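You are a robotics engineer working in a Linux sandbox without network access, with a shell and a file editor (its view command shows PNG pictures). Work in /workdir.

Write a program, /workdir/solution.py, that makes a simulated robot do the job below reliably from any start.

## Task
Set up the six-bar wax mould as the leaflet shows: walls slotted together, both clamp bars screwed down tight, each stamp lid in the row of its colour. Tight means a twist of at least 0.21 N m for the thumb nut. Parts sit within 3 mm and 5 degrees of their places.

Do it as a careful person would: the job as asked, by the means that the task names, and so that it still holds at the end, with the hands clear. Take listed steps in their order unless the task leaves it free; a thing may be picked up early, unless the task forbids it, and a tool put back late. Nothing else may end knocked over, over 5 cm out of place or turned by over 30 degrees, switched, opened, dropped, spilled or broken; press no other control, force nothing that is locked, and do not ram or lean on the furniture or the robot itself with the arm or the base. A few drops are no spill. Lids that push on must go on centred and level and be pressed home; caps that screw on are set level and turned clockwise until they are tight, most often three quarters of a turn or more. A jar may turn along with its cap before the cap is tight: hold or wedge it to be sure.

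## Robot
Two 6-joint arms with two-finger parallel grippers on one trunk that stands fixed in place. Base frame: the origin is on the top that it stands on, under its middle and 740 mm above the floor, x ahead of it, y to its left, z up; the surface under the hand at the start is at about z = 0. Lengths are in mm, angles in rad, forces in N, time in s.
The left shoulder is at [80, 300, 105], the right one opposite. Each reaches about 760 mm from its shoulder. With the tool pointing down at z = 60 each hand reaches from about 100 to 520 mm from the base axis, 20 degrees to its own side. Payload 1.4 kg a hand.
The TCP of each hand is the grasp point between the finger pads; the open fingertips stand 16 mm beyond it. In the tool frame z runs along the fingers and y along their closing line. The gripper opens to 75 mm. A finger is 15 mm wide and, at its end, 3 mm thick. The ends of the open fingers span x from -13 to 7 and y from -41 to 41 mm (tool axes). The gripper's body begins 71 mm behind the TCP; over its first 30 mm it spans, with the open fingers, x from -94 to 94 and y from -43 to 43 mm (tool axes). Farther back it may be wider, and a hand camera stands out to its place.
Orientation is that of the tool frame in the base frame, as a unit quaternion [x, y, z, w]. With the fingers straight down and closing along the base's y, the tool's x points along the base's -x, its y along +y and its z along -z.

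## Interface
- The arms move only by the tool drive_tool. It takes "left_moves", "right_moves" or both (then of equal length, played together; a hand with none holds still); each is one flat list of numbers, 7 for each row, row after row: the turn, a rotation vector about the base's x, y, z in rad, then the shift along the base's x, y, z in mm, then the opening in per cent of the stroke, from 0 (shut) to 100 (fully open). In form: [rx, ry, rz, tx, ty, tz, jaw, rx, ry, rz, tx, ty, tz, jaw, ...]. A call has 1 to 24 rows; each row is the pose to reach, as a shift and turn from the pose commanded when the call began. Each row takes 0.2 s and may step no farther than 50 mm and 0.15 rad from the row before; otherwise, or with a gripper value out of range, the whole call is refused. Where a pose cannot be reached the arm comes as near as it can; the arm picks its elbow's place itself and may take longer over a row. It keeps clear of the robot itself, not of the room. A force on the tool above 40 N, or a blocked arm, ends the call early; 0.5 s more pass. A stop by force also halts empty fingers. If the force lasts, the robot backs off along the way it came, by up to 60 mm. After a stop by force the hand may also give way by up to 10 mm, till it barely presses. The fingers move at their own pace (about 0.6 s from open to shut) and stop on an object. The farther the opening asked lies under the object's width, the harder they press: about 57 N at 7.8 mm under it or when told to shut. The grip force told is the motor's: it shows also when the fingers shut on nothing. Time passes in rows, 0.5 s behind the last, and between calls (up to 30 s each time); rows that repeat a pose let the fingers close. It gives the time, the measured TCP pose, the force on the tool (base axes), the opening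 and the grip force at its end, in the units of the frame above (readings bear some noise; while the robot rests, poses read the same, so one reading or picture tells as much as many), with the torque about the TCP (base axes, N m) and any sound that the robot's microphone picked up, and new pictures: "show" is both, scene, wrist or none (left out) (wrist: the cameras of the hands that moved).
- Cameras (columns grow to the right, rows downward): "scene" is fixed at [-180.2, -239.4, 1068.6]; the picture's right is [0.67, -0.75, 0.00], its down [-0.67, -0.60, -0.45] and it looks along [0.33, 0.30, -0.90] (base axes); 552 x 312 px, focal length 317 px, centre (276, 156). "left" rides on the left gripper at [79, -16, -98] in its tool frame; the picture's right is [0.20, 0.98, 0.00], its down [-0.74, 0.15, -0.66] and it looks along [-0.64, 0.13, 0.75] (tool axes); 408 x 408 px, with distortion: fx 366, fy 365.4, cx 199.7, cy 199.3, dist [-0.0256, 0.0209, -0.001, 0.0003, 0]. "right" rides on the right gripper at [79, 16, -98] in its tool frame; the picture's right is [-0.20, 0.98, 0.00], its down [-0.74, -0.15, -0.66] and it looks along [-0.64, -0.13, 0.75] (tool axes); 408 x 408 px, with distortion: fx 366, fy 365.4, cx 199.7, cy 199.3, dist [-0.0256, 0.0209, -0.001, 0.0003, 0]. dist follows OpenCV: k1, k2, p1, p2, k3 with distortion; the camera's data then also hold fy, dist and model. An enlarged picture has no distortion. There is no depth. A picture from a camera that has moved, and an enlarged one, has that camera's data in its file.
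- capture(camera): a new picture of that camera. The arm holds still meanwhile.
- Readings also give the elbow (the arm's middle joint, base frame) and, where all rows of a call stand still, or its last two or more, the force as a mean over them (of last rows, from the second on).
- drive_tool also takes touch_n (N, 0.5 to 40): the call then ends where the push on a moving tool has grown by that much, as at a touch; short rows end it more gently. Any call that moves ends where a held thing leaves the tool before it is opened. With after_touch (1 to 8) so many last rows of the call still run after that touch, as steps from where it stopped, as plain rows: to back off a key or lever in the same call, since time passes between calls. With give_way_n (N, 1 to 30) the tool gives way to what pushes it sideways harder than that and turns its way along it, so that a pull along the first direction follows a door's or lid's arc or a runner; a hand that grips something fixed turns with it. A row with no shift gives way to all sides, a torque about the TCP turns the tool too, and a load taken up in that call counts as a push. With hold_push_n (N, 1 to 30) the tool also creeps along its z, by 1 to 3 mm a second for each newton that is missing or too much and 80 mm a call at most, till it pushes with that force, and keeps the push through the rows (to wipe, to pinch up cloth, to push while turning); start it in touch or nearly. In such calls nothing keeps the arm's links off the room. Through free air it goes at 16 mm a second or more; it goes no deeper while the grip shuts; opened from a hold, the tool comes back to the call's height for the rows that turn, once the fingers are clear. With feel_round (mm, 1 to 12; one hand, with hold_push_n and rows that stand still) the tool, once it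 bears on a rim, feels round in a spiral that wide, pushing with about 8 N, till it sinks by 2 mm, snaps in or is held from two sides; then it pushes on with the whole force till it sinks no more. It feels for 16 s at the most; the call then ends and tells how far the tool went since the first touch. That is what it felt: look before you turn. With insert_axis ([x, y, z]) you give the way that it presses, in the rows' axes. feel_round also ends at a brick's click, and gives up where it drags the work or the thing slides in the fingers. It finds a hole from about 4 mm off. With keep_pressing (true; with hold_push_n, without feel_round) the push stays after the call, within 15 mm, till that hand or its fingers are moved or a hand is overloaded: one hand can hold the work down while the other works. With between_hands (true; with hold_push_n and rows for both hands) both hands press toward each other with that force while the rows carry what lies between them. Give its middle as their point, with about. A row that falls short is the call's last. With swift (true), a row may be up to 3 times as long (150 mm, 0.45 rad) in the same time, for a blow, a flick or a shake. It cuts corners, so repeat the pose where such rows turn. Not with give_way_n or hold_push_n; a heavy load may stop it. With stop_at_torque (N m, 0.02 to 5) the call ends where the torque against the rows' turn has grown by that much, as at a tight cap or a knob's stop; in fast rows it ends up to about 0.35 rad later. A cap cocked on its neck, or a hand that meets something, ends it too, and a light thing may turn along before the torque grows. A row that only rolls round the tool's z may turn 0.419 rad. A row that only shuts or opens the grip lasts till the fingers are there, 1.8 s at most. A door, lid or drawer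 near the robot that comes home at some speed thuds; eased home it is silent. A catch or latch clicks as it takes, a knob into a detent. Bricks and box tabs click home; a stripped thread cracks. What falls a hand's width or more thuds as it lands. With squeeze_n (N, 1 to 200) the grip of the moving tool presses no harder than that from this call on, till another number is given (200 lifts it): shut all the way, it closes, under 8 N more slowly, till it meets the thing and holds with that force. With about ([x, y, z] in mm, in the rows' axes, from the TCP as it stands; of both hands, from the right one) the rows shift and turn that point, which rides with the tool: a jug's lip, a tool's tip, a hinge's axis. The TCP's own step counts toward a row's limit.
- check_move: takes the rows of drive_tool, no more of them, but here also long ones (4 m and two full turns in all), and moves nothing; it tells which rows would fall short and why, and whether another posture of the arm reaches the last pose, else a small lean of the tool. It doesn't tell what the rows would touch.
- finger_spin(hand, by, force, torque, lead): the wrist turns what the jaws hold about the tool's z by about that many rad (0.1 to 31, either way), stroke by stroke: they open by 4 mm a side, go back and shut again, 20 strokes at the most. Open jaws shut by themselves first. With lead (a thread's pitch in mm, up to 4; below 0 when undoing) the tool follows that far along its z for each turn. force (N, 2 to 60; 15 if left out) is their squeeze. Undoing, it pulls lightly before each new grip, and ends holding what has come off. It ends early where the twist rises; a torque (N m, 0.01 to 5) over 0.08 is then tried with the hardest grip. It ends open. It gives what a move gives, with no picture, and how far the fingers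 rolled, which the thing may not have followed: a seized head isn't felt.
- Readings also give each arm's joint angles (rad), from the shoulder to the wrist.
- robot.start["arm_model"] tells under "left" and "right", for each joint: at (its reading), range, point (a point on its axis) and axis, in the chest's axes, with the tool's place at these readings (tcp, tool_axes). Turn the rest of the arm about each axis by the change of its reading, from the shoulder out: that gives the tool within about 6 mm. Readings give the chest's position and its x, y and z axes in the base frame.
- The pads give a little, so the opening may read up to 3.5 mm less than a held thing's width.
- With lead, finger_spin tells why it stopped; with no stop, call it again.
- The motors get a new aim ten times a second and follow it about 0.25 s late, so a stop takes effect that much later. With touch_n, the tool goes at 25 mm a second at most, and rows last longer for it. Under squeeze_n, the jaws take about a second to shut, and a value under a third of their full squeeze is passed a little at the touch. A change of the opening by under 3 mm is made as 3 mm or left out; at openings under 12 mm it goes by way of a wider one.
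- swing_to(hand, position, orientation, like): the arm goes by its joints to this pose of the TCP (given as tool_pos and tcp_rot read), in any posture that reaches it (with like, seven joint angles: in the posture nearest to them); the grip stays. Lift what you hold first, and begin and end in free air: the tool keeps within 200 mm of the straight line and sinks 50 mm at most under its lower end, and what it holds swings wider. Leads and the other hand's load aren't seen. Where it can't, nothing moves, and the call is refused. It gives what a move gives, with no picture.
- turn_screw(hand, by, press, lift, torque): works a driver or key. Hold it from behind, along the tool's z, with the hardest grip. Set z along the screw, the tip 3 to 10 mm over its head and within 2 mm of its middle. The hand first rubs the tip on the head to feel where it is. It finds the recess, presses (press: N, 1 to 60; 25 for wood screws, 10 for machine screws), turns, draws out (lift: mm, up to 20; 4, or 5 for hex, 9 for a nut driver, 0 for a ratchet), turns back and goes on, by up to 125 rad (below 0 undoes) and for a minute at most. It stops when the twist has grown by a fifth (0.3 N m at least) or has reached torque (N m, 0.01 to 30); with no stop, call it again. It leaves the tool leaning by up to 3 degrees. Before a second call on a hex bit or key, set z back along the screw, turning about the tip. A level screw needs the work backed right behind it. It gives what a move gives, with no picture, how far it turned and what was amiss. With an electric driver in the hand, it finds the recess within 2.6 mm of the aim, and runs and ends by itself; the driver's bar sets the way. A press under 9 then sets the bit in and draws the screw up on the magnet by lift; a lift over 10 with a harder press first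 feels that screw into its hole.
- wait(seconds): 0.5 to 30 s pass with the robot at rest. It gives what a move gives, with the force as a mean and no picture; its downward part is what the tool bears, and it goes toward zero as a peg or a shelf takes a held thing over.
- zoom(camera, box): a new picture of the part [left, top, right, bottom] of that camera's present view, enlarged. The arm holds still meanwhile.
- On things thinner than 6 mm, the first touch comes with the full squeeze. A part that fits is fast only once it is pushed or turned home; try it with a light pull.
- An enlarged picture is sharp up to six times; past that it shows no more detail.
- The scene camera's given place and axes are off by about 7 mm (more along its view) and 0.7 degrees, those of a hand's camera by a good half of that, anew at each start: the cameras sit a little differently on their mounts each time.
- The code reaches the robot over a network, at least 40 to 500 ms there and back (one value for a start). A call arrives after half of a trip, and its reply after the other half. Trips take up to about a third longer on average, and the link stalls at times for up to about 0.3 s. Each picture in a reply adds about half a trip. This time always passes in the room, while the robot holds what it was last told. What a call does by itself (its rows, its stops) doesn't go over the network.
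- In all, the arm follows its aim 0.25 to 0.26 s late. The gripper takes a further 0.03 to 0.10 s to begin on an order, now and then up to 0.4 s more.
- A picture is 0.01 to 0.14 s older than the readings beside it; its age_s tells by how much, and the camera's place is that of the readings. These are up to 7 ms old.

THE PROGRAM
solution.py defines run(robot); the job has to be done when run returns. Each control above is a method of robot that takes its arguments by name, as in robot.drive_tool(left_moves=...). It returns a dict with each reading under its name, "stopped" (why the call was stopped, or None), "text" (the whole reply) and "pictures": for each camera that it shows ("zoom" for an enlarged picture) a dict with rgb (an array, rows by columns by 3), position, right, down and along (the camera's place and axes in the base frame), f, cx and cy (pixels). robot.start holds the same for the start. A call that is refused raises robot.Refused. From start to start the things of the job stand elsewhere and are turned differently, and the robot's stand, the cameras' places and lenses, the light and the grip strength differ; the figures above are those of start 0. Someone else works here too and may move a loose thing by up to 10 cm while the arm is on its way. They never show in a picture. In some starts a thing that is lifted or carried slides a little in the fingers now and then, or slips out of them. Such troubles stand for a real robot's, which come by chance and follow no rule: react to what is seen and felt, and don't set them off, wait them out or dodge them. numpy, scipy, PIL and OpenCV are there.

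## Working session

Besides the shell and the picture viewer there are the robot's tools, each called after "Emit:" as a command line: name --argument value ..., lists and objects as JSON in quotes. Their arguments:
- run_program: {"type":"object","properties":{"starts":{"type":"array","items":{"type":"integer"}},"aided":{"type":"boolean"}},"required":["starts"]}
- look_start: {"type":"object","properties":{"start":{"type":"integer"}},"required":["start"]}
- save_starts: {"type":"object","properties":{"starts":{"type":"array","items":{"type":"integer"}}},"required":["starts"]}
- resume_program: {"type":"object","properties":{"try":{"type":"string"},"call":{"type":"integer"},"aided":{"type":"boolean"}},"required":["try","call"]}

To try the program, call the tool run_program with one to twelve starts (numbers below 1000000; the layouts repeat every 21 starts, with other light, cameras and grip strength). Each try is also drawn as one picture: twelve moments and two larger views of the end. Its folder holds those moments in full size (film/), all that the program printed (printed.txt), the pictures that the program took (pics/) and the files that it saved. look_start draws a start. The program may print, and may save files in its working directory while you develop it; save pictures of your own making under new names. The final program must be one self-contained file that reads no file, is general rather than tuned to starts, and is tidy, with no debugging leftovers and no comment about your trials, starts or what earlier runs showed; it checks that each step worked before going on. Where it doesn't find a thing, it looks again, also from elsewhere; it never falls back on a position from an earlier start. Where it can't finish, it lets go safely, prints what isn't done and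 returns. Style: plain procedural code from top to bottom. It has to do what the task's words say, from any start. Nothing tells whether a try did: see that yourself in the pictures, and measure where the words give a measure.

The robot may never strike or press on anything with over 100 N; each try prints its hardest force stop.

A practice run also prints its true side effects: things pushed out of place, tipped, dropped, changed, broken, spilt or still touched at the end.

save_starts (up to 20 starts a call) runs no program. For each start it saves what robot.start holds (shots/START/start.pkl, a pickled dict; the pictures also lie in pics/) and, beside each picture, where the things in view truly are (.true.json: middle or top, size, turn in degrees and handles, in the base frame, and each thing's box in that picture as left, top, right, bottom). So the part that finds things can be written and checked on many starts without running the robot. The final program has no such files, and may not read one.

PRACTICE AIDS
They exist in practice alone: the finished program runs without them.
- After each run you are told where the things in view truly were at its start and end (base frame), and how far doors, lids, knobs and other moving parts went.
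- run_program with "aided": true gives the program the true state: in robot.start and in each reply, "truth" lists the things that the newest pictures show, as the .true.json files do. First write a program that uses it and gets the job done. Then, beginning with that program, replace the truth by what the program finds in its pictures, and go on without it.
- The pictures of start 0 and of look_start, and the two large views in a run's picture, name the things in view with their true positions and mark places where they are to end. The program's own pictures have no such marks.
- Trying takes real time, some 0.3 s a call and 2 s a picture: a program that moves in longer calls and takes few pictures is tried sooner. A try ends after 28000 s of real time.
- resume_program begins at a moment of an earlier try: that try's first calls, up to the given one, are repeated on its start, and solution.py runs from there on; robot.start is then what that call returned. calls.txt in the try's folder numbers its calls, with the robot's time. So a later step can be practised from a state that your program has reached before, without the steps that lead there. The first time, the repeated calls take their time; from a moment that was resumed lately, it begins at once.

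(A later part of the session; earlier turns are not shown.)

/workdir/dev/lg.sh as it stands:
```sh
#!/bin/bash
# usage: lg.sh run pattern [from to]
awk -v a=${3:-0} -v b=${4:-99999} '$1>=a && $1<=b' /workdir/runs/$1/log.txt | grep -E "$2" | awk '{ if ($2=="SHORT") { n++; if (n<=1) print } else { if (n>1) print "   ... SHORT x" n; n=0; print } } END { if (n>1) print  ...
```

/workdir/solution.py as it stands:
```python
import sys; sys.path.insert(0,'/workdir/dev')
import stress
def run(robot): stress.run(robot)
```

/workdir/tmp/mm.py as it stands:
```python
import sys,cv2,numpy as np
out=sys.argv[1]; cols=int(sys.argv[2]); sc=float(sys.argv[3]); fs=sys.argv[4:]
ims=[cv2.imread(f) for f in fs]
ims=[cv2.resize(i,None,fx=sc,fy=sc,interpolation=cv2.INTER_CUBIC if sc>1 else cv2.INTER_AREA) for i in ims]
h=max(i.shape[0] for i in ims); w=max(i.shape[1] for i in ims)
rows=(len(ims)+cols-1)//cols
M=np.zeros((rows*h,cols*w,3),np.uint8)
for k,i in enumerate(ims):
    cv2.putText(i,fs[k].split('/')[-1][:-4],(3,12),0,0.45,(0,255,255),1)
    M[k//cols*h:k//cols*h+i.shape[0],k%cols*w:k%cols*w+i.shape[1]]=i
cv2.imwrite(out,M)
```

Emit:
run_program --starts '[420,421,422,423,424,425,426,427,428,429,430,431]' --aided true

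```text
start 420: the program ran to its end; ended at 1955 s after 1274 calls; force stops 0; side effects: none; picture: runs/081_start420/film.png
truly, at the start (base frame, mm): long mould wall middle [376.0, 412.0, 21.0], turned 0.0 degrees; long mould wall middle [376.0, 448.0, 21.0], turned 0.0 degrees; long mould wall middle [376.0, 484.0, 21.0], turned 0.0 degrees; short mould wall middle [195.0, 479.0, 14.0], turned 90.0 degrees; short mould wall middle [524.0, 248.0, 14.0], turned -86.0 degrees; short mould wall middle [425.0, 728.0, 14.0], turned -38.0 degrees; clamp bar middle [207.0, 194.0, 6.0], turned -92.0 degrees; clamp bar middle [254.0, 187.0, 6.0], turned -90.0 degrees; stamp lid middle [465.0, -47.0, 16.0], turned -87.0 degrees; stamp lid middle [120.0, 108.0, 16.0], turned -74.0 degrees; stamp lid middle [308.0, -273.0, 16.0], turned 102.0 degrees; stamp lid middle [71.0, -137.0, 16.0], turned -152.0 degrees; stamp lid middle [339.0, -57.0, 16.0], turned -62.0 degrees; stamp lid middle [576.0, -173.0, 16.0], turned -131.0 degrees; thumb nut middle [417.0, -143.0, 9.0], turned 167.0 degrees; thumb nut middle [234.0, -39.0, 9.0], turned 11.0 degrees
truly, at the end (base frame, mm): long mould wall middle [338.0, 200.0, 27.0], turned 90.0 degrees; long mould wall middle [401.0, 200.0, 27.0], turned -90.0 degrees; long mould wall middle [464.0, 200.0, 27.0], turned 90.0 degrees; short mould wall middle [400.0, 246.0, 30.0], turned 0.0 degrees; short mould wall middle [400.0, 156.0, 30.0], turned -180.0 degrees; short mould wall middle [400.0, 66.0, 30.0], turned 0.0 degrees; short mould wall middle [420.0, 722.0, 4.0], turned -37.0 degrees; clamp bar middle [207.0, 194.0, 6.0], turned -92.0 degrees; clamp bar middle [254.0, 187.0, 6.0], turned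 -90.0 degrees; stamp lid middle [465.0, -47.0, 16.0], turned -87.0 degrees; stamp lid middle [120.0, 108.0, 16.0], turned -74.0 degrees; stamp lid middle [308.0, -273.0, 16.0], turned 102.0 degrees; stamp lid middle [71.0, -137.0, 16.0], turned -152.0 degrees; stamp lid middle [339.0, -57.0, 16.0], turned -62.0 degrees; stamp lid middle [576.0, -173.0, 16.0], turned -131.0 degrees; thumb nut middle [417.0, -143.0, 9.0], turned 167.0 degrees
206 long wall outcome None []
210 drop long wall [376. 414.] h 20 [('flat long wall', 11.0)] []
329 long wall outcome None []
385 short wall outcome None []
389 drop short wall [193. 485.] h 38 [('flat short wall', 0.0)] []
478 short wall outcome False []
481 short wall outcome None []
536 short wall outcome None []
1273 FAILED short wall
Not in place: 1 x short wall, 2 x bar, 2 x nut, 6 x lid

start 421: the program ran to its end; ended at 2435 s after 1857 calls; force stops 0; side effects: none; picture: runs/081_start421/film.png
truly, at the start (base frame, mm): long mould wall middle [376.0, 212.0, 21.0], turned 0.0 degrees; long mould wall middle [376.0, 248.0, 21.0], turned 0.0 degrees; long mould wall middle [376.0, 284.0, 21.0], turned 0.0 degrees; short mould wall middle [376.0, 320.0, 18.0], turned 0.0 degrees; short mould wall middle [376.0, 356.0, 18.0], turned 0.0 degrees; short mould wall middle [304.0, 490.0, 14.0], turned -155.0 degrees; short mould wall middle [376.0, 428.0, 18.0], turned 0.0 degrees; clamp bar middle [113.0, 40.0, 6.0], turned 97.0 degrees; clamp bar middle [225.0, 31.0, 6.0], turned -88.0 degrees; stamp lid middle [485.0, -266.0, 16.0], turned -89.0 degrees; stamp lid middle [441.0, -428.0, 16.0], turned 63.0 degrees; stamp lid middle [221.0, -476.0, 16.0], turned 85.0 degrees; stamp lid middle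 [175.0, -173.0, 16.0], turned -11.0 degrees; stamp lid middle [405.0, -294.0, 16.0], turned -95.0 degrees; stamp lid middle [582.0, -349.0, 16.0], turned 72.0 degrees; thumb nut middle [35.0, -116.0, 9.0], turned -76.0 degrees
truly, at the end (base frame, mm): long mould wall middle [464.0, 0.0, 27.0], turned -90.0 degrees; long mould wall middle [401.0, 0.0, 27.0], turned -90.0 degrees; long mould wall middle [338.0, 0.0, 27.0], turned 90.0 degrees; short mould wall middle [402.0, 135.0, 30.0], turned 0.0 degrees; short mould wall middle [401.0, 45.0, 30.0], turned 0.0 degrees; short mould wall middle [401.0, -45.0, 30.0], turned 180.0 degrees; clamp bar middle [323.0, 0.0, 44.0], turned 90.0 degrees; clamp bar middle [479.0, 0.0, 44.0], turned -90.0 degrees; stamp lid middle [369.0, 90.0, 54.0], turned -90.0 degrees; stamp lid middle [432.0, 90.0, 54.0], turned 90.0 degrees; stamp lid middle [369.0, 1.0, 54.0], turned 90.0 degrees; stamp lid middle [432.0, 0.0, 54.0], turned -90.0 degrees; stamp lid middle [432.0, -89.0, 54.0], turned -90.0 degrees; stamp lid middle [369.0, -89.0, 54.0], turned 90.0 degrees; thumb nut middle [479.0, 0.0, 59.0], turned 42.0 degrees; thumb nut middle [323.0, 0.0, 59.0], turned -51.0 degrees
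256 long wall outcome None []
260 drop long wall [375. 281.] h 28 [('flat long wall', 11.0)] []
337 long wall outcome None []
468 short wall outcome None []
472 drop short wall [375. 320.] h 54 [('flat short wall', 11.0)] []
544 short wall outcome None []
700 bar outcome None []
705 drop bar [223.  37.] h 27 [] []
1387 nut outcome None []
1395 drop nut [  34. -120.] h 52 [] []
The mould is set up.

start 422: the program ran to its end; ended at 2371 s after 1599 calls; force stops 0; side effects: none; picture: runs/081_start422/film.png
truly, at the start (base frame, mm): long mould wall middle [376.0, 412.0, 21.0], turned 0.0 degrees; long mould wall middle [376.0, 448.0, 21.0], turned 0.0 degrees; long mould wall middle [376.0, 484.0, 21.0], turned 0.0 degrees; short mould wall middle [376.0, 520.0, 18.0], turned 0.0 degrees; short mould wall middle [334.0, 374.0, 14.0], turned -178.0 degrees; short mould wall middle [468.0, 714.0, 14.0], turned 32.0 degrees; short mould wall middle [376.0, 628.0, 18.0], turned 0.0 degrees; clamp bar middle [162.0, 313.0, 6.0], turned 98.0 degrees; clamp bar middle [251.0, 155.0, 6.0], turned 101.0 degrees; stamp lid middle [621.0, -146.0, 16.0], turned 83.0 degrees; stamp lid middle [141.0, -92.0, 16.0], turned 75.0 degrees; stamp lid middle [296.0, -135.0, 16.0], turned 2.0 degrees; stamp lid middle [468.0, -89.0, 16.0], turned -26.0 degrees; stamp lid middle [405.0, -217.0, 16.0], turned -66.0 degrees; thumb nut middle [365.0, -62.0, 9.0], turned 174.0 degrees; thumb nut middle [109.0, 72.0, 9.0], turned -163.0 degrees
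truly, at the end (base frame, mm): long mould wall middle [378.0, 390.0, 12.0], turned 0.0 degrees; long mould wall middle [464.0, 200.0, 27.0], turned 90.0 degrees; long mould wall middle [401.0, 200.0, 27.0], turned -90.0 degrees; short mould wall middle [376.0, 520.0, 18.0], turned 0.0 degrees; short mould wall middle [334.0, 369.0, 14.0], turned 180.0 degrees; short mould wall middle [468.0, 714.0, 14.0], turned 32.0 degrees; short mould wall middle [376.0, 628.0, 18.0], turned 0.0 degrees; clamp bar middle [162.0, 313.0, 6.0], turned 98.0 degrees; clamp bar middle [251.0, 155.0, 6.0], turned 101.0 degrees; stamp lid middle [621.0, -146.0, 16.0], turned 83.0 degrees; stamp lid middle [281.0, -281.0, 16.0], turned -79.0 degrees; stamp lid middle [141.0, -92.0, 16.0], turned 75.0 degrees; stamp lid middle [296.0, -135.0, 16.0], turned 2.0 degrees; stamp lid middle [468.0, -89.0, 16.0], turned -26.0 degrees; stamp lid middle [405.0, -217.0, 16.0], turned -66.0 degrees; thumb nut middle [365.0, -62.0, 9.0], turned 174.0 degrees
297 long wall outcome None []
327 drop long wall [374. 416.] h 44 [('flat long wall', None)] []
726 flat long wall outcome False [([378.0, 390.0, 12.0], 0.0, 122)]
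1597 FAILED long wall
Not in place: 1 x long wall, 4 x short wall, 2 x bar, 2 x nut, 6 x lid

start 423: the program ran to its end; ended at 3980 s after 2686 calls; force stops 0; side effects: none; picture: runs/081_start423/film.png
truly, at the start (base frame, mm): long mould wall middle [376.0, 412.0, 21.0], turned 0.0 degrees; long mould wall middle [376.0, 448.0, 21.0], turned 0.0 degrees; long mould wall middle [376.0, 484.0, 21.0], turned 0.0 degrees; short mould wall middle [437.0, 698.0, 14.0], turned 168.0 degrees; short mould wall middle [376.0, 556.0, 18.0], turned 0.0 degrees; short mould wall middle [376.0, 592.0, 18.0], turned 0.0 degrees; short mould wall middle [376.0, 628.0, 18.0], turned 0.0 degrees; clamp bar middle [206.0, 195.0, 6.0], turned -91.0 degrees; clamp bar middle [261.0, 136.0, 6.0], turned -87.0 degrees; stamp lid middle [197.0, -259.0, 16.0], turned -112.0 degrees; stamp lid middle [374.0, -191.0, 16.0], turned -105.0 degrees; stamp lid middle [193.0, -129.0, 16.0], turned -148.0 degrees; stamp lid middle [362.0, -41.0, 16.0], turned -111.0 degrees; stamp lid middle [540.0, -205.0, 16.0], turned 159.0 degrees; thumb nut middle [199.0, -28.0, 9.0], turned -54.0 degrees; thumb nut middle [129.0, 151.0, 9.0], turned -148.0 degrees
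truly, at the end (base frame, mm): long mould wall middle [464.0, 200.0, 27.0], turned -90.0 degrees; long mould wall middle [401.0, 200.0, 27.0], turned -90.0 degrees; long mould wall middle [338.0, 200.0, 27.0], turned -90.0 degrees; short mould wall middle [401.0, 245.0, 30.0], turned -180.0 degrees; short mould wall middle [400.0, 65.0, 30.0], turned 0.0 degrees; short mould wall middle [401.0, 155.0, 30.0], turned 0.0 degrees; short mould wall middle [401.0, 335.0, 30.0], turned 0.0 degrees; clamp bar middle [478.0, 199.0, 44.0], turned -90.0 degrees; clamp bar middle [323.0, 199.0, 44.0], turned -90.0 degrees; stamp lid middle [432.0, 291.0, 54.0], turned -91.0 degrees; stamp lid middle [370.0, 291.0, 54.0], turned -90.0 degrees; stamp lid middle [369.0, 200.0, 54.0], turned -91.0 degrees; stamp lid middle [432.0, 200.0, 54.0], turned -90.0 degrees; stamp lid middle [432.0, 111.0, 54.0], turned -90.0 degrees; stamp lid middle [370.0, 111.0, 54.0], turned -90.0 degrees; thumb nut middle [323.0, 200.0, 59.0], turned -110.0 degrees
277 long wall outcome None []
281 drop long wall [375. 487.] h 13 [] []
399 short wall outcome None []
404 drop short wall [376. 632.] h 38 [('flat short wall', 11.0)] []
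503 short wall outcome None []
631 bar outcome None []
636 drop bar [260. 139.] h 31 [] []
779 nut outcome None []
786 drop nut [197. -30.] h 34 [] []
1532 nut outcome None [([478.0, 200.0, 59.0], 143.0, 180)]
1614 nut outcome None [([478.0, 200.0, 59.0], 158.0, 180)]
1670 upturned nut outcome None [([275.0, -68.0, 13.0], 30.0, 90)]
2205 rolled nut outcome None [([205.0, -34.0, 9.0], -128.0, 0)]
The mould is set up.

start 424: the program ran to its end; ended at 3314 s after 1663 calls; force stops 0; side effects: none; picture: runs/081_start424/film.png
truly, at the start (base frame, mm): long mould wall middle [376.0, 212.0, 21.0], turned 0.0 degrees; long mould wall middle [376.0, 248.0, 21.0], turned 0.0 degrees; long mould wall middle [376.0, 284.0, 21.0], turned 0.0 degrees; short mould wall middle [305.0, 520.0, 14.0], turned -139.0 degrees; short mould wall middle [376.0, 356.0, 18.0], turned 0.0 degrees; short mould wall middle [376.0, 392.0, 18.0], turned 0.0 degrees; short mould wall middle [376.0, 428.0, 18.0], turned 0.0 degrees; clamp bar middle [185.0, 13.0, 6.0], turned -86.0 degrees; clamp bar middle [106.0, -43.0, 6.0], turned -98.0 degrees; stamp lid middle [383.0, -412.0, 16.0], turned 4.0 degrees; stamp lid middle [278.0, -417.0, 16.0], turned -84.0 degrees; stamp lid middle [654.0, -266.0, 16.0], turned -112.0 degrees; stamp lid middle [306.0, -240.0, 16.0], turned 95.0 degrees; stamp lid middle [397.0, -265.0, 16.0], turned -102.0 degrees; stamp lid middle [575.0, -396.0, 16.0], turned 48.0 degrees; leaflet middle [661.0, 27.0, 133.0], turned -92.0 degrees
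truly, at the end (base frame, mm): long mould wall middle [459.0, 0.0, 29.0], turned -90.0 degrees; long mould wall middle [463.0, 560.0, 17.0], turned 30.0 degrees; long mould wall middle [264.0, 583.0, 17.0], turned 34.0 degrees; short mould wall middle [305.0, 520.0, 14.0], turned -139.0 degrees; short mould wall middle [376.0, 356.0, 18.0], turned 0.0 degrees; short mould wall middle [376.0, 392.0, 18.0], turned 0.0 degrees; short mould wall middle [376.0, 428.0, 18.0], turned 0.0 degrees; clamp bar middle [185.0, 13.0, 6.0], turned -86.0 degrees; clamp bar middle [106.0, -43.0, 6.0], turned -98.0 degrees; stamp lid middle [383.0, -412.0, 16.0], turned 4.0 degrees; stamp lid middle [278.0, -417.0, 16.0], turned -84.0 degrees; stamp lid middle [654.0, -266.0, 16.0], turned -112.0 degrees; stamp lid middle [306.0, -240.0, 16.0], turned 95.0 degrees; stamp lid middle [397.0, -265.0, 16.0], turned -102.0 degrees; stamp lid middle [575.0, -396.0, 16.0], turned 48.0 degrees
228 long wall outcome False [([467.0, 0.0, 27.0], -90.0, 12)]
248 long wall outcome False [([467.0, 0.0, 27.0], -90.0, 12)]
260 long wall outcome False [([467.0, 0.0, 27.0], -90.0, 12)]
276 long wall outcome False [([467.0, 0.0, 27.0], -90.0, 12)]
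287 long wall outcome False [([467.0, 0.0, 27.0], -90.0, 12)]
300 long wall outcome False [([467.0, 0.0, 27.0], -90.0, 12)]
304 long wall outcome None [([467.0, 0.0, 27.0], -90.0, 12)]
405 long wall outcome None [([461.0, 0.0, 27.0], -90.0, 12)]
510 long wall outcome None [([460.0, 0.0, 28.0], -90.0, 17)]
615 long wall outcome None [([460.0, 0.0, 28.0], -90.0, 17)]
725 long wall outcome None [([460.0, 0.0, 29.0], -90.0, 19)]
824 long wall outcome None [([458.0, 0.0, 28.0], -90.0, 28)]
927 long wall outcome None [([460.0, 0.0, 28.0], -90.0, 18)]
1025 long wall outcome None [([459.0, 0.0, 29.0], -90.0, 20)]
1130 long wall outcome None [([457.0, 0.0, 28.0], -90.0, 29)]
1229 long wall outcome None [([461.0, 0.0, 28.0], -90.0, 15)]
1332 long wall outcome None [([460.0, 0.0, 29.0], -90.0, 19)]
1439 long wall outcome None [([464.0, 0.0, 27.0], -90.0, 0)]
1537 long wall outcome None [([464.0, 0.0, 27.0], -90.0, 0)]
1637 long wall outcome None [([459.0, 0.0, 29.0], -90.0, 22)]
1662 FAILED long wall
Not in place: 3 x long wall, 4 x short wall, 2 x bar, 2 x nut, 6 x lid

start 425: the program ran to its end; ended at 1983 s after 1085 calls; force stops 0; side effects: none; picture: runs/081_start425/film.png
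truly, at the start (base frame, mm): long mould wall middle [376.0, 212.0, 21.0], turned 0.0 degrees; long mould wall middle [376.0, 248.0, 21.0], turned 0.0 degrees; long mould wall middle [376.0, 284.0, 21.0], turned 0.0 degrees; short mould wall middle [376.0, 320.0, 18.0], turned 0.0 degrees; short mould wall middle [376.0, 356.0, 18.0], turned 0.0 degrees; short mould wall middle [376.0, 392.0, 18.0], turned 0.0 degrees; clamp bar middle [134.0, 58.0, 6.0], turned 98.0 degrees; clamp bar middle [262.0, -17.0, 6.0], turned -91.0 degrees; stamp lid middle [598.0, -287.0, 16.0], turned 47.0 degrees; stamp lid middle [324.0, -483.0, 16.0], turned 160.0 degrees; stamp lid middle [422.0, -386.0, 16.0], turned -2.0 degrees; stamp lid middle [323.0, -230.0, 16.0], turned 146.0 degrees; stamp lid middle [461.0, -257.0, 16.0], turned -120.0 degrees; stamp lid middle [482.0, -492.0, 16.0], turned -176.0 degrees; thumb nut middle [234.0, -316.0, 9.0], turned -130.0 degrees; thumb nut middle [365.0, -324.0, 9.0], turned 176.0 degrees
truly, at the end (base frame, mm): long mould wall middle [464.0, 0.0, 27.0], turned -90.0 degrees; long mould wall middle [338.0, 0.0, 27.0], turned -90.0 degrees; long mould wall middle [401.0, 0.0, 27.0], turned -90.0 degrees; short mould wall middle [400.0, -45.0, 30.0], turned 0.0 degrees; short mould wall middle [401.0, 45.0, 30.0], turned 0.0 degrees; short mould wall middle [400.0, -135.0, 30.0], turned 0.0 degrees; short mould wall middle [401.0, 135.0, 30.0], turned 180.0 degrees; clamp bar middle [323.0, 1.0, 44.0], turned 90.0 degrees; clamp bar middle [479.0, 1.0, 44.0], turned -90.0 degrees; stamp lid middle [369.0, 90.0, 54.0], turned 90.0 degrees; stamp lid middle [433.0, 90.0, 54.0], turned -90.0 degrees; stamp lid middle [432.0,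 0.0, 54.0], turned -90.0 degrees; stamp lid middle [369.0, 0.0, 54.0], turned 90.0 degrees; stamp lid middle [432.0, -90.0, 54.0], turned -89.0 degrees; stamp lid middle [370.0, -89.0, 54.0], turned 90.0 degrees; thumb nut middle [323.0, 0.0, 59.0], turned 1.0 degrees
308 short wall outcome None []
313 drop short wall [309. 553.] h 24 [] []
535 nut outcome None []
543 drop nut [ 364. -325.] h 53 [] []
The mould is set up.

start 426: the program ran to its end; ended at 6842 s after 3500 calls; force stops 0; side effects: cast nut is still touched; picture: runs/081_start426/film.png
truly, at the start (base frame, mm): long mould wall middle [376.0, 212.0, 21.0], turned 0.0 degrees; long mould wall middle [376.0, 248.0, 21.0], turned 0.0 degrees; long mould wall middle [376.0, 284.0, 21.0], turned 0.0 degrees; short mould wall middle [376.0, 320.0, 18.0], turned 0.0 degrees; short mould wall middle [347.0, 509.0, 14.0], turned -138.0 degrees; short mould wall middle [376.0, 392.0, 18.0], turned 0.0 degrees; short mould wall middle [376.0, 428.0, 18.0], turned 0.0 degrees; clamp bar middle [165.0, 72.0, 6.0], turned -91.0 degrees; clamp bar middle [228.0, 6.0, 6.0], turned -90.0 degrees; stamp lid middle [466.0, -245.0, 16.0], turned -1.0 degrees; stamp lid middle [283.0, -368.0, 16.0], turned 67.0 degrees; stamp lid middle [384.0, -402.0, 16.0], turned -93.0 degrees; stamp lid middle [356.0, -240.0, 16.0], turned 86.0 degrees; stamp lid middle [129.0, -172.0, 16.0], turned -5.0 degrees; stamp lid middle [667.0, -392.0, 16.0], turned 141.0 degrees; thumb nut middle [224.0, -252.0, 9.0], turned 108.0 degrees
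truly, at the end (base frame, mm): long mould wall middle [401.0, 0.0, 27.0], turned -90.0 degrees; long mould wall middle [464.0, 0.0, 27.0], turned -90.0 degrees; long mould wall middle [338.0, 0.0, 27.0], turned -90.0 degrees; short mould wall middle [401.0, -44.0, 30.0], turned 0.0 degrees; short mould wall middle [401.0, 46.0, 30.0], turned -180.0 degrees; short mould wall middle [401.0, 136.0, 30.0], turned 0.0 degrees; short mould wall middle [401.0, -134.0, 30.0], turned 0.0 degrees; clamp bar middle [479.0, 1.0, 44.0], turned -90.0 degrees; clamp bar middle [323.0, -1.0, 44.0], turned -90.0 degrees; stamp lid middle [466.0, -245.0, 16.0], turned -1.0 degrees; stamp lid middle [283.0, -368.0, 16.0], turned 67.0 degrees; stamp lid middle [384.0, -402.0, 16.0], turned -93.0 degrees; stamp lid middle [356.0, -240.0, 16.0], turned 86.0 degrees; stamp lid middle [129.0, -172.0, 16.0], turned -5.0 degrees; stamp lid middle [667.0, -392.0, 16.0], turned 141.0 degrees; thumb nut middle [478.0, 1.0, 59.0], turned 107.0 degrees
221 long wall outcome None []
225 drop long wall [378. 212.] h 41 [] []
277 long wall outcome None []
281 drop long wall [376. 286.] h 34 [] []
329 long wall outcome False []
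351 long wall outcome None []
355 drop long wall [370. 278.] h 15 [] []
477 short wall outcome None []
482 drop short wall [376. 396.] h 25 [] []
534 short wall outcome None []
539 drop short wall [379. 394.] h 40 [] []
594 bar outcome None []
598 drop bar [228.   8.] h 45 [] []
739 nut outcome None []
747 drop nut [ 224. -251.] h 47 [] []
824 nut outcome None [([478.0, 0.0, 59.0], 110.0, 180)]
1362 nut outcome None [([478.0, 1.0, 59.0], 110.0, 180)]
1564 nut outcome None [([478.0, 1.0, 59.0], 110.0, 180)]
1765 nut outcome None [([478.0, 0.0, 59.0], 109.0, 180)]
1960 nut outcome None [([478.0, 1.0, 59.0], 109.0, 180)]
2149 nut outcome None [([478.0, 0.0, 59.0], 109.0, 180)]
2350 nut outcome None [([478.0, 1.0, 59.0], 109.0, 180)]
2553 nut outcome None [([478.0, 0.0, 59.0], 109.0, 180)]
2754 nut outcome None [([478.0, 0.0, 59.0], 108.0, 180)]
2946 nut outcome None [([478.0, 0.0, 59.0], 108.0, 180)]
3159 nut outcome None [([478.0, 0.0, 59.0], 107.0, 180)]
3355 nut outcome None [([478.0, 0.0, 59.0], 107.0, 180)]
CALL LIMIT

start 427: the program ran to its end; ended at 2226 s after 1787 calls; force stops 0; side effects: none; picture: runs/081_start427/film.png
truly, at the start (base frame, mm): long mould wall middle [376.0, 212.0, 21.0], turned 0.0 degrees; long mould wall middle [376.0, 248.0, 21.0], turned 0.0 degrees; long mould wall middle [376.0, 284.0, 21.0], turned 0.0 degrees; short mould wall middle [484.0, 503.0, 14.0], turned 173.0 degrees; short mould wall middle [376.0, 356.0, 18.0], turned 0.0 degrees; short mould wall middle [376.0, 392.0, 18.0], turned 0.0 degrees; short mould wall middle [376.0, 428.0, 18.0], turned 0.0 degrees; clamp bar middle [177.0, 27.0, 6.0], turned -90.0 degrees; clamp bar middle [245.0, 2.0, 6.0], turned -93.0 degrees; stamp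 lid middle [303.0, -252.0, 16.0], turned 63.0 degrees; stamp lid middle [187.0, -395.0, 16.0], turned 67.0 degrees; stamp lid middle [375.0, -374.0, 16.0], turned -76.0 degrees; stamp lid middle [148.0, -203.0, 16.0], turned 2.0 degrees; stamp lid middle [460.0, -259.0, 16.0], turned -30.0 degrees; stamp lid middle [549.0, -398.0, 16.0], turned -26.0 degrees; thumb nut middle [303.0, -367.0, 9.0], turned 84.0 degrees
truly, at the end (base frame, mm): long mould wall middle [464.0, 0.0, 27.0], turned -90.0 degrees; long mould wall middle [338.0, 0.0, 27.0], turned -90.0 degrees; long mould wall middle [401.0, 0.0, 27.0], turned -90.0 degrees; short mould wall middle [401.0, -45.0, 30.0], turned 180.0 degrees; short mould wall middle [401.0, 134.0, 30.0], turned 180.0 degrees; short mould wall middle [401.0, -135.0, 30.0], turned 0.0 degrees; short mould wall middle [401.0, 45.0, 30.0], turned 180.0 degrees; clamp bar middle [479.0, 0.0, 44.0], turned -90.0 degrees; clamp bar middle [323.0, -1.0, 44.0], turned -90.0 degrees; stamp lid middle [433.0, 89.0, 54.0], turned 90.0 degrees; stamp lid middle [370.0, 90.0, 54.0], turned 89.0 degrees; stamp lid middle [432.0, -1.0, 54.0], turned -90.0 degrees; stamp lid middle [370.0, 0.0, 54.0], turned 89.0 degrees; stamp lid middle [432.0, -90.0, 54.0], turned -90.0 degrees; stamp lid middle [369.0, -90.0, 54.0], turned 90.0 degrees; thumb nut middle [479.0, 0.0, 58.0], turned 177.0 degrees
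319 short wall outcome None []
324 drop short wall [377. 430.] h 20 [('flat short wall', 11.0)] []
373 short wall outcome None []
378 drop short wall [373. 358.] h 28 [('flat short wall', 11.0), ('flat short wall', 11.0)] []
482 short wall outcome None []
564 short wall outcome None []
1603 lid outcome None []
1607 drop lid [ 148. -204.] h 41 [] []
The mould is set up.

start 428: the program ran to its end; ended at 7204 s after 3500 calls; force stops 0; side effects: none; picture: runs/081_start428/film.png
truly, at the start (base frame, mm): long mould wall middle [376.0, 412.0, 21.0], turned 0.0 degrees; long mould wall middle [376.0, 448.0, 21.0], turned 0.0 degrees; long mould wall middle [376.0, 484.0, 21.0], turned 0.0 degrees; short mould wall middle [397.0, 707.0, 14.0], turned 140.0 degrees; short mould wall middle [376.0, 556.0, 18.0], turned 0.0 degrees; short mould wall middle [376.0, 592.0, 18.0], turned 0.0 degrees; short mould wall middle [376.0, 628.0, 18.0], turned 0.0 degrees; clamp bar middle [119.0, 65.0, 6.0], turned 89.0 degrees; clamp bar middle [248.0, 220.0, 6.0], turned -90.0 degrees; stamp lid middle [494.0, -27.0, 16.0], turned -82.0 degrees; stamp lid middle [347.0, -161.0, 16.0], turned -166.0 degrees; stamp lid middle [315.0, -261.0, 16.0], turned -2.0 degrees; stamp lid middle [274.0, -35.0, 16.0], turned -16.0 degrees; stamp lid middle [378.0, -22.0, 16.0], turned 102.0 degrees; stamp lid middle [646.0, -90.0, 16.0], turned -5.0 degrees; thumb nut middle [183.0, -169.0, 9.0], turned 4.0 degrees
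truly, at the end (base frame, mm): long mould wall middle [464.0, 200.0, 27.0], turned 90.0 degrees; long mould wall middle [338.0, 200.0, 27.0], turned -90.0 degrees; long mould wall middle [401.0, 200.0, 27.0], turned -90.0 degrees; short mould wall middle [402.0, 245.0, 30.0], turned -180.0 degrees; short mould wall middle [402.0, 65.0, 30.0], turned 0.0 degrees; short mould wall middle [402.0, 155.0, 30.0], turned 0.0 degrees; short mould wall middle [402.0, 335.0, 30.0], turned 180.0 degrees; clamp bar middle [324.0, 200.0, 44.0], turned 90.0 degrees; clamp bar middle [479.0, 201.0, 44.0], turned 90.0 degrees; stamp lid middle [432.0, 290.0, 54.0], turned 90.0 degrees; stamp lid middle [347.0, -161.0, 16.0], turned -166.0 degrees; stamp lid middle [315.0, -261.0, 16.0], turned -2.0 degrees; stamp lid middle [433.0, 201.0, 54.0], turned -90.0 degrees; stamp lid middle [433.0, 111.0, 54.0], turned -90.0 degrees; stamp lid middle [370.0, 110.0, 54.0], turned 90.0 degrees; thumb nut middle [323.0, 200.0, 58.0], turned 82.0 degrees
258 long wall outcome None []
262 drop long wall [378. 453.] h 26 [] []
417 short wall outcome None []
422 drop short wall [380. 632.] h 45 [('flat short wall', 11.0)] []
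501 short wall outcome None []
745 nut outcome None []
753 drop nut [ 181. -169.] h 39 [('upturned nut', 0.0)] []
1026 upturned nut outcome False []
1341 nut outcome None [([323.0, 199.0, 59.0], -108.0, 180)]
2290 nut outcome None [([323.0, 200.0, 59.0], -114.0, 180)]
3054 upturned nut outcome None [([146.0, 8.0, 13.0], -31.0, 90)]
3149 rolled nut outcome None [([355.0, -355.0, 9.0], 82.0, 0)]
CALL LIMIT

start 429: the program ran to its end; ended at 2074 s after 3500 calls; force stops 0; side effects: none; picture: runs/081_start429/film.png
truly, at the start (base frame, mm): long mould wall middle [376.0, 212.0, 21.0], turned 0.0 degrees; long mould wall middle [376.0, 248.0, 21.0], turned 0.0 degrees; long mould wall middle [376.0, 284.0, 21.0], turned 0.0 degrees; short mould wall middle [376.0, 320.0, 18.0], turned 0.0 degrees; short mould wall middle [147.0, 155.0, 14.0], turned 73.0 degrees; short mould wall middle [376.0, 392.0, 18.0], turned 0.0 degrees; short mould wall middle [376.0, 428.0, 18.0], turned 0.0 degrees; clamp bar middle [215.0, 22.0, 6.0], turned -90.0 degrees; clamp bar middle [262.0, 8.0, 6.0], turned -91.0 degrees; stamp lid middle [283.0, -416.0, 16.0], turned -177.0 degrees; stamp lid middle [162.0, -383.0, 16.0], turned -173.0 degrees; stamp lid middle [520.0, -389.0, 16.0], turned -75.0 degrees; stamp lid middle [257.0, -214.0, 16.0], turned -41.0 degrees; stamp lid middle [379.0, -235.0, 16.0], turned -88.0 degrees; stamp lid middle [529.0, -273.0, 16.0], turned 91.0 degrees; thumb nut middle [58.0, -173.0, 9.0], turned -145.0 degrees
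truly, at the end (base frame, mm): long mould wall middle [464.0, 0.0, 27.0], turned -90.0 degrees; long mould wall middle [401.0, 0.0, 27.0], turned -90.0 degrees; long mould wall middle [338.0, 0.0, 27.0], turned -90.0 degrees; short mould wall middle [401.0, -45.0, 30.0], turned 0.0 degrees; short mould wall middle [400.0, -135.0, 30.0], turned 0.0 degrees; short mould wall middle [401.0, 45.0, 30.0], turned 0.0 degrees; short mould wall middle [401.0, 135.0, 30.0], turned 0.0 degrees; clamp bar middle [323.0, 1.0, 44.0], turned -91.0 degrees; clamp bar middle [479.0, 0.0, 44.0], turned -91.0 degrees; stamp lid middle [162.0, -383.0, 16.0], turned -173.0 degrees; stamp lid middle [520.0, -389.0, 16.0], turned -75.0 degrees; stamp lid middle [379.0, -235.0, 16.0], turned -88.0 degrees; stamp lid middle [529.0, -273.0, 16.0], turned 91.0 degrees; thumb nut middle [59.0, -171.0, 9.0], turned -145.0 degrees; thumb nut middle [479.0, 0.0, 59.0], turned 34.0 degrees
242 long wall outcome None []
246 drop long wall [374. 282.] h 21 [] []
478 short wall outcome None []
482 drop short wall [377. 428.] h 23 [] []
1205 nut outcome None []
1216 drop nut [  58. -174.] h 19 [] []
CALL LIMIT

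start 430: the program ran to its end; ended at 3156 s after 1695 calls; force stops 1, the hardest at 40 N; side effects: none; picture: runs/081_start430/film.png
truly, at the start (base frame, mm): long mould wall middle [376.0, 412.0, 21.0], turned 0.0 degrees; long mould wall middle [376.0, 448.0, 21.0], turned 0.0 degrees; long mould wall middle [376.0, 484.0, 21.0], turned 0.0 degrees; short mould wall middle [376.0, 520.0, 18.0], turned 0.0 degrees; short mould wall middle [376.0, 556.0, 18.0], turned 0.0 degrees; short mould wall middle [266.0, 676.0, 14.0], turned -170.0 degrees; short mould wall middle [376.0, 628.0, 18.0], turned 0.0 degrees; clamp bar middle [184.0, 205.0, 6.0], turned -102.0 degrees; clamp bar middle [258.0, 216.0, 6.0], turned -91.0 degrees; stamp lid middle [396.0, -46.0, 16.0], turned -94.0 degrees; stamp lid middle [313.0, -191.0, 16.0], turned -103.0 degrees; stamp lid middle [673.0, -166.0, 16.0], turned -63.0 degrees; stamp lid middle [280.0, -50.0, 16.0], turned -58.0 degrees; stamp lid middle [524.0, -147.0, 16.0], turned 76.0 degrees; stamp lid middle [412.0, -304.0, 16.0], turned -150.0 degrees; thumb nut middle [189.0, -38.0, 9.0], turned -159.0 degrees
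truly, at the end (base frame, mm): long mould wall middle [464.0, 200.0, 27.0], turned 90.0 degrees; long mould wall middle [401.0, 200.0, 27.0], turned -90.0 degrees; long mould wall middle [338.0, 200.0, 27.0], turned -90.0 degrees; short mould wall middle [401.0, 65.0, 30.0], turned 0.0 degrees; short mould wall middle [401.0, 155.0, 30.0], turned 0.0 degrees; short mould wall middle [401.0, 245.0, 30.0], turned 180.0 degrees; short mould wall middle [401.0, 335.0, 30.0], turned 0.0 degrees; clamp bar middle [479.0, 199.0, 44.0], turned 90.0 degrees; clamp bar middle [324.0, 200.0, 44.0], turned -90.0 degrees; stamp lid middle [433.0, 290.0, 54.0], turned 90.0 degrees; stamp lid middle [370.0, 290.0, 54.0], turned -91.0 degrees; stamp lid middle [369.0, 200.0, 54.0], turned 90.0 degrees; stamp lid middle [432.0, 200.0, 54.0], turned -90.0 degrees; stamp lid middle [370.0, 110.0, 54.0], turned 90.0 degrees; stamp lid middle [432.0, 110.0, 54.0], turned -90.0 degrees; thumb nut middle [479.0, 200.0, 59.0], turned -91.0 degrees
226 long wall outcome None []
230 drop long wall [377. 486.] h 50 [('flat long wall', 11.0)] []
277 STOPPED drive_tool stopped in row 3 (right hand): the force on the tool passed its limit at 40 N (the readings are from after the
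280 long wall outcome None []
376 short wall outcome None []
380 drop short wall [376. 559.] h 23 [] []
461 STOPPED drive_tool stopped in row 5 (left hand): the held thing left the tool; the commanded pose is now the measured one
463 short wall outcome None []
529 short wall outcome None []
624 bar outcome None []
628 drop bar [260. 217.] h 41 [] []
673 bar outcome False []
677 bar outcome None []
685 bar outcome None []
766 nut outcome None []
774 drop nut [193. -41.] h 20 [] []
979 nut outcome None []
986 drop nut [104. -76.] h 14 [] []
The mould is set up.

start 431: the program ran to its end; ended at 2715 s after 2481 calls; force stops 0; side effects: none; picture: runs/081_start431/film.png
truly, at the start (base frame, mm): long mould wall middle [376.0, 212.0, 21.0], turned 0.0 degrees; long mould wall middle [376.0, 248.0, 21.0], turned 0.0 degrees; long mould wall middle [376.0, 284.0, 21.0], turned 0.0 degrees; short mould wall middle [346.0, 503.0, 14.0], turned -144.0 degrees; short mould wall middle [376.0, 356.0, 18.0], turned 0.0 degrees; short mould wall middle [376.0, 392.0, 18.0], turned 0.0 degrees; short mould wall middle [376.0, 428.0, 18.0], turned 0.0 degrees; clamp bar middle [109.0, 67.0, 6.0], turned -98.0 degrees; stamp lid middle [498.0, -257.0, 16.0], turned -98.0 degrees; stamp lid middle [244.0, -432.0, 16.0], turned 156.0 degrees; stamp lid middle [486.0, -500.0, 16.0], turned -20.0 degrees; stamp lid middle [254.0, -243.0, 16.0], turned 14.0 degrees; stamp lid middle [407.0, -236.0, 16.0], turned -82.0 degrees; stamp lid middle [368.0, -369.0, 16.0], turned -42.0 degrees; thumb nut middle [235.0, -318.0, 9.0], turned 122.0 degrees; leaflet middle [655.0, 65.0, 133.0], turned -90.0 degrees
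truly, at the end (base frame, mm): long mould wall middle [464.0, 0.0, 27.0], turned -90.0 degrees; long mould wall middle [338.0, 0.0, 27.0], turned -90.0 degrees; long mould wall middle [401.0, 0.0, 27.0], turned -90.0 degrees; short mould wall middle [400.0, 136.0, 30.0], turned 0.0 degrees; short mould wall middle [401.0, -45.0, 30.0], turned 0.0 degrees; short mould wall middle [401.0, 45.0, 30.0], turned 0.0 degrees; short mould wall middle [401.0, -135.0, 30.0], turned 0.0 degrees; clamp bar middle [324.0, -1.0, 47.0], turned -90.0 degrees; clamp bar middle [479.0, 0.0, 44.0], turned -90.0 degrees; stamp lid middle [432.0, 90.0, 54.0], turned -89.0 degrees; stamp lid middle [370.0, 90.0, 54.0], turned 91.0 degrees; stamp lid middle [369.0, 0.0, 54.0], turned -90.0 degrees; stamp lid middle [432.0, 0.0, 54.0], turned -90.0 degrees; stamp lid middle [432.0, -90.0, 54.0], turned -90.0 degrees; stamp lid middle [370.0, -90.0, 54.0], turned -90.0 degrees; thumb nut middle [323.0, 0.0, 62.0], turned -11.0 degrees
298 long wall outcome None []
302 drop long wall [376. 249.] h 42 [('flat long wall', 11.0)] []
352 long wall outcome None []
505 short wall outcome None []
509 drop short wall [348. 508.] h 43 [('flat short wall', 0.0)] []
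553 short wall outcome None []
700 bar outcome None []
705 drop bar [221.  -6.] h 15 [] []
785 bar outcome False []
890 bar outcome False []
996 STOPPED drive_tool stopped in row 5 (right hand): the held thing left the tool; the commanded pose is now the measured one
998 bar outcome None []
1092 bar outcome False []
1188 bar outcome None []
1542 nut outcome None []
1550 drop nut [ 233. -318.] h 42 [] []
2191 STOPPED drive_tool stopped in row 18 (left hand): the held thing left the tool; the commanded pose is now the measured one
2196 STOPPED drive_tool stopped in row 11 (left hand): the held thing left the tool; the commanded pose is now the measured one
2208 STOPPED drive_tool stopped in row 13 (left hand): the held thing left the tool; the commanded pose is now the measured one
The mould is set up.
```

```bash
cd /workdir && cp tmp/final_079.py solution.py; W=160 dev/lg.sh 081_start424 "." 190 345 | grep -v sighting | head -50; ls runs/081_start424/fits | awk -F_ '$1>=215 && $1<=262' | tr '\n' ' '
```

```text
202   gripped 7.3
216   corner [ 9.3   1.13 -1.53]
217   laid [ 2.12  4.59 -1.1 ] -0.6
219   pressed [1.77 2.94 0.63] 1.6
225   seen 0.92 0.93 202 [ 3.31 -0.02  0.29] top 1.2
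228   seen 0.85 0.84 205 [ 3.43 -0.71  0.35] top 1.2
228   OUTCOME False [([467.0, 0.0, 27.0], -90.0, 12)]
228   MOVE long wall [466.  -3.] -> [63.  0.]  cost 2.4 right spot -30 tilt 25 bank 0 head 90 t 50
246   gripped 0.0
248   OUTCOME False [([467.0, 0.0, 27.0], -90.0, 12)]
248   MOVE long wall [461. -12.] -> [63.  0.]  cost 2.6 left spot -31 tilt 30 bank 0 head 266 t 65
260   OUTCOME False [([467.0, 0.0, 27.0], -90.0, 12)]
260   MOVE long wall [457.  -6.] -> [63.  0.]  cost 2.9 right spot -69 tilt 15 bank -0 head 93 t 78
276   OUTCOME False [([467.0, 0.0, 27.0], -90.0, 12)]
276   MOVE long wall [453.  -6.] -> [63.  0.]  cost 2.4 left spot -30 tilt 25 bank -0 head 264 t 92
287   OUTCOME False [([467.0, 0.0, 27.0], -90.0, 12)]
287   MOVE long wall [451.  -7.] -> [63.  0.]  cost 2.9 left spot -69 tilt 15 bank -0 head 265 t 106
300   OUTCOME False [([467.0, 0.0, 27.0], -90.0, 12)]
300   MOVE long wall [443. -13.] -> [63.  0.]  cost 2.3 left spot -31 tilt 30 bank -0 head 260 t 116
304   OUTCOME None [([467.0, 0.0, 27.0], -90.0, 12)]
334   found askew []
334   MOVE long wall [375. 246.] -> [63.  0.]  cost 2.1 left spot -30 tilt 25 bank 0 head 360 t 202
0225_523_plate.jpg 0225_524_longwall.jpg 0225_525_longwall.jpg 0228_526_plate.jpg 0228_527_longwall.jpg 0228_528_longwall.jpg 0234_529_longwall.jpg 0238_530_longwall.jpg 0244_531_longwall.jpg 0255_532_longwall.jpg 0259_533_longwall.jpg 
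```

```bash
cd /workdir && W=150 dev/lg.sh 081_start431 "MOVE|OUTCOME|found|gripped|seen|FORCE|STOPPED|rim|low|swayed|sweep" 690 1560 | head -70
```

```text
695   gripped 19.5
700   OUTCOME None []
705   found bar [218.92 -11.66   0.  ] 76.5
773   MOVE bar [219. -12.] -> [78.  0.]  cost 3.2 right spot -49 tilt 20 bank 0 head 77 t 518
785   OUTCOME False []
877   MOVE bar [218. -11.] -> [78.  0.]  cost 3.5 left spot -20 tilt 30 bank 0 head 257 t 549
890   OUTCOME False []
982   MOVE bar [217. -16.] -> [78.  0.]  cost 3.6 right spot 8 tilt 35 bank 0 head 77 t 572
995   gripped 19.2
996 STOPPED stopped in row 5 (right hand): the held thing left the tool; the commanded pose is now the measured one
998   OUTCOME None []
1003   found bar [214.48 -18.94   0.  ] 76.4
1083   MOVE bar [214. -19.] -> [78.  0.]  cost 3.4 left spot -6 tilt 30 bank 0 head 256 t 606
1092   OUTCOME False []
1184   MOVE bar [211. -21.] -> [78.  0.]  cost 3.8 left spot -49 tilt 20 bank 0 head 257 t 628
1188   OUTCOME None []
1198   found bar [133.61 -10.23   0.  ] 76.9
1297   MOVE bar [134. -10.] -> [78.  0.]  cost 3.2 left spot -20 tilt 30 bank 0 head 257 t 662
1312   gripped 19.5
1326   rim -0.0
1374   rim -0.7
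1377   low [ 0.32 -0.63  6.64] 7.6
1378   swayed [3.09 0.59 2.43] 3.2
1379   swayed [ 2.47  0.55 -0.49] 0.4
1387   seen 1.00 0.99 71 [0.94 0.03 0.45] top 1.1
1387   OUTCOME True [([479.0, 0.0, 44.0], -91.0, 0)]
1479   MOVE bar [108.  69.] -> [-78.   0.]  cost 2.6 right spot 5 tilt -0 bank 0 head 81 t 787
1492   gripped 19.5
1505   rim 2.7
1507   low [-1.48  0.89  7.75] 8.5
1508   swayed [-3.57  0.62  6.72] 7.4
1509   swayed [-3.33 -0.28  2.38] 2.6
1517   seen 0.96 0.95 140 [ 1.67 -0.76  0.53] top 2.0
1517   OUTCOME True [([323.0, -1.0, 47.0], -91.0, 2)]
1522   MOVE nut [ 233. -315.] -> [78.  0.]  cost 2.6 right spot -5 tilt 25 bank 0 head 64 t 840
1537   gripped 25.3
1542   OUTCOME None []
1550   found nut [ 229.76 -317.29    0.  ] 46.1
1554   MOVE nut [ 230. -317.] -> [78.  0.]  cost 2.6 right spot -5 tilt 25 bank 0 head 286 t 880
```

```bash
cd /workdir && F=runs/081_start424/fits; G=runs/081_start431/fits; python3 tmp/mm.py tmp/a.png 4 0.8 $F/0225_524* $F/0228_527* $F/0234_529* $F/0238_530* $F/0244_531* $F/0255_532* $(ls $G/1517_*) 2>&1 | tail -1; ls $G | awk -F_ '$1>=1510 && $1<=1520'; grep -E "^(21[0-9]|22[0-2]) " runs/081_start424/trace.txt | cut -c1-200;  W=160 dev/lg.sh 081_start424 "MOVE|OUTCOME|found|seen" 180 230
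```

```text
1517_762_mould.jpg
1517_763_bar.jpg
1517_764_bar.jpg
211 rows 2 last [0.01, 0.026, -0.003, -0.514, -3.984, -18.047, 0.0] F [-1.8, 1.6, -0.2] M [-0.01, 0.07, -0.03] q [0.531, 0.634, 0.0, 1.295, 0.876, 1.155, -0.92] jaw 7.3
212 rows 2 last [0.01, -0.02, -0.006, 2.579, 2.929, 3.152, 0.0] F [-2.4, 1.6, -1.3] M [0.0, 0.04, 0.01] q [0.531, 0.634, 0.0, 1.295, 0.876, 1.169, -0.93] jaw 7.3
213 rows 2 last [-0.003, 0.01, 0.015, -1.095, -0.447, 0.057, 0.0] F [-2.1, 1.4, -1.7] M [-0.01, 0.03, 0.0] q [0.531, 0.634, 0.0, 1.295, 0.876, 1.169, -0.92] jaw 7.3
214 rows 2 last [0.001, -0.007, -0.013, 0.67, 0.039, 0.023, 0.0] F [-1.2, 1.1, -1.0] M [0.0, 0.02, 0.02] q [0.531, 0.634, 0.0, 1.295, 0.874, 1.169, -0.927] jaw 7.3
215 rows 2 last [-0.001, 0.008, 0.015, -0.767, -0.043, -0.027, 0.0] F [-6.7, 3.5, -2.3] M [0.02, -0.08, -0.02] q [0.529, 0.635, 0.0, 1.293, 0.878, 1.171, -0.918] jaw 7.3
216 rows 24 last [-0.011, 0.099, -0.013, -3.266, -0.107, -12.597, 0.0] F [-5.5, 2.5, -0.6] M [0.14, -0.08, 0.03] q [0.517, 0.71, 0.0, 1.204, 0.96, 1.122, -0.929] jaw 7.3
217 rows 22 last [0.117, 0.049, 0.016, 2.8, 21.131, -9.077, 0.0] F [-6.8, 3.1, -1.3] M [-0.33, -0.02, -0.03] q [0.499, 0.784, 0.0, 1.086, 1.089, 1.138, -0.949] jaw 7.3
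218 rows 14 last [0.013, 0.019, -0.002, -5.81, 1.524, -9.955, 0.0] F [3.9, -1.7, 4.7] M [-0.17, -0.02, -0.02] q [0.503, 0.787, 0.0, 1.08, 1.094, 1.147, -0.948] jaw 7.3
219 rows 2 last [-0.07, -0.048, -0.013, 10.53, -12.242, 20.933, 0.0] F [-5.8, 1.6, -2.8] M [-0.05, -0.04, 0.04] q [0.503, 0.791, 0.0, 1.066, 1.105, 1.14, -0.949] jaw 7.3
220 rows 2 last [0.0, 0.0, 0.0, 0.0, 0.0, 0.0, 21.333] F [-0.6, 0.0, -1.1] M [-0.03, 0.0, 0.02] q [0.503, 0.791, 0.0, 1.066, 1.089, 1.14, -0.949] jaw 15.7
221 rows 9 last [0.0, -0.0, -0.0, 2.683, -3.167, 64.197, 21.333] F [-4.0, 3.1, -1.7] M [-0.04, -0.04, -0.02] q [0.504, 0.838, 0.0, 0.7, 1.389, 1.14, -0.949] jaw 15.4
222 rows 12 last [0.506, -0.268, 0.764, -79.99, -11.695, 5.513, 21.333] F [3.8, -5.2, 1.9] M [-0.06, 0.03, -0.01] q [0.84, 0.744, 0.0, 0.913, 1.381, 1.937, 0.007] jaw 15.4
188   MOVE long wall [376. 211.] -> [63.  0.]  cost 2.1 left spot -30 tilt 25 bank 0 head 360 t -0
225   seen 0.92 0.93 202 [ 3.31 -0.02  0.29] top 1.2
228   seen 0.85 0.84 205 [ 3.43 -0.71  0.35] top 1.2
228   OUTCOME False [([467.0, 0.0, 27.0], -90.0, 12)]
228   MOVE long wall [466.  -3.] -> [63.  0.]  cost 2.4 right spot -30 tilt 25 bank 0 head 90 t 50
```

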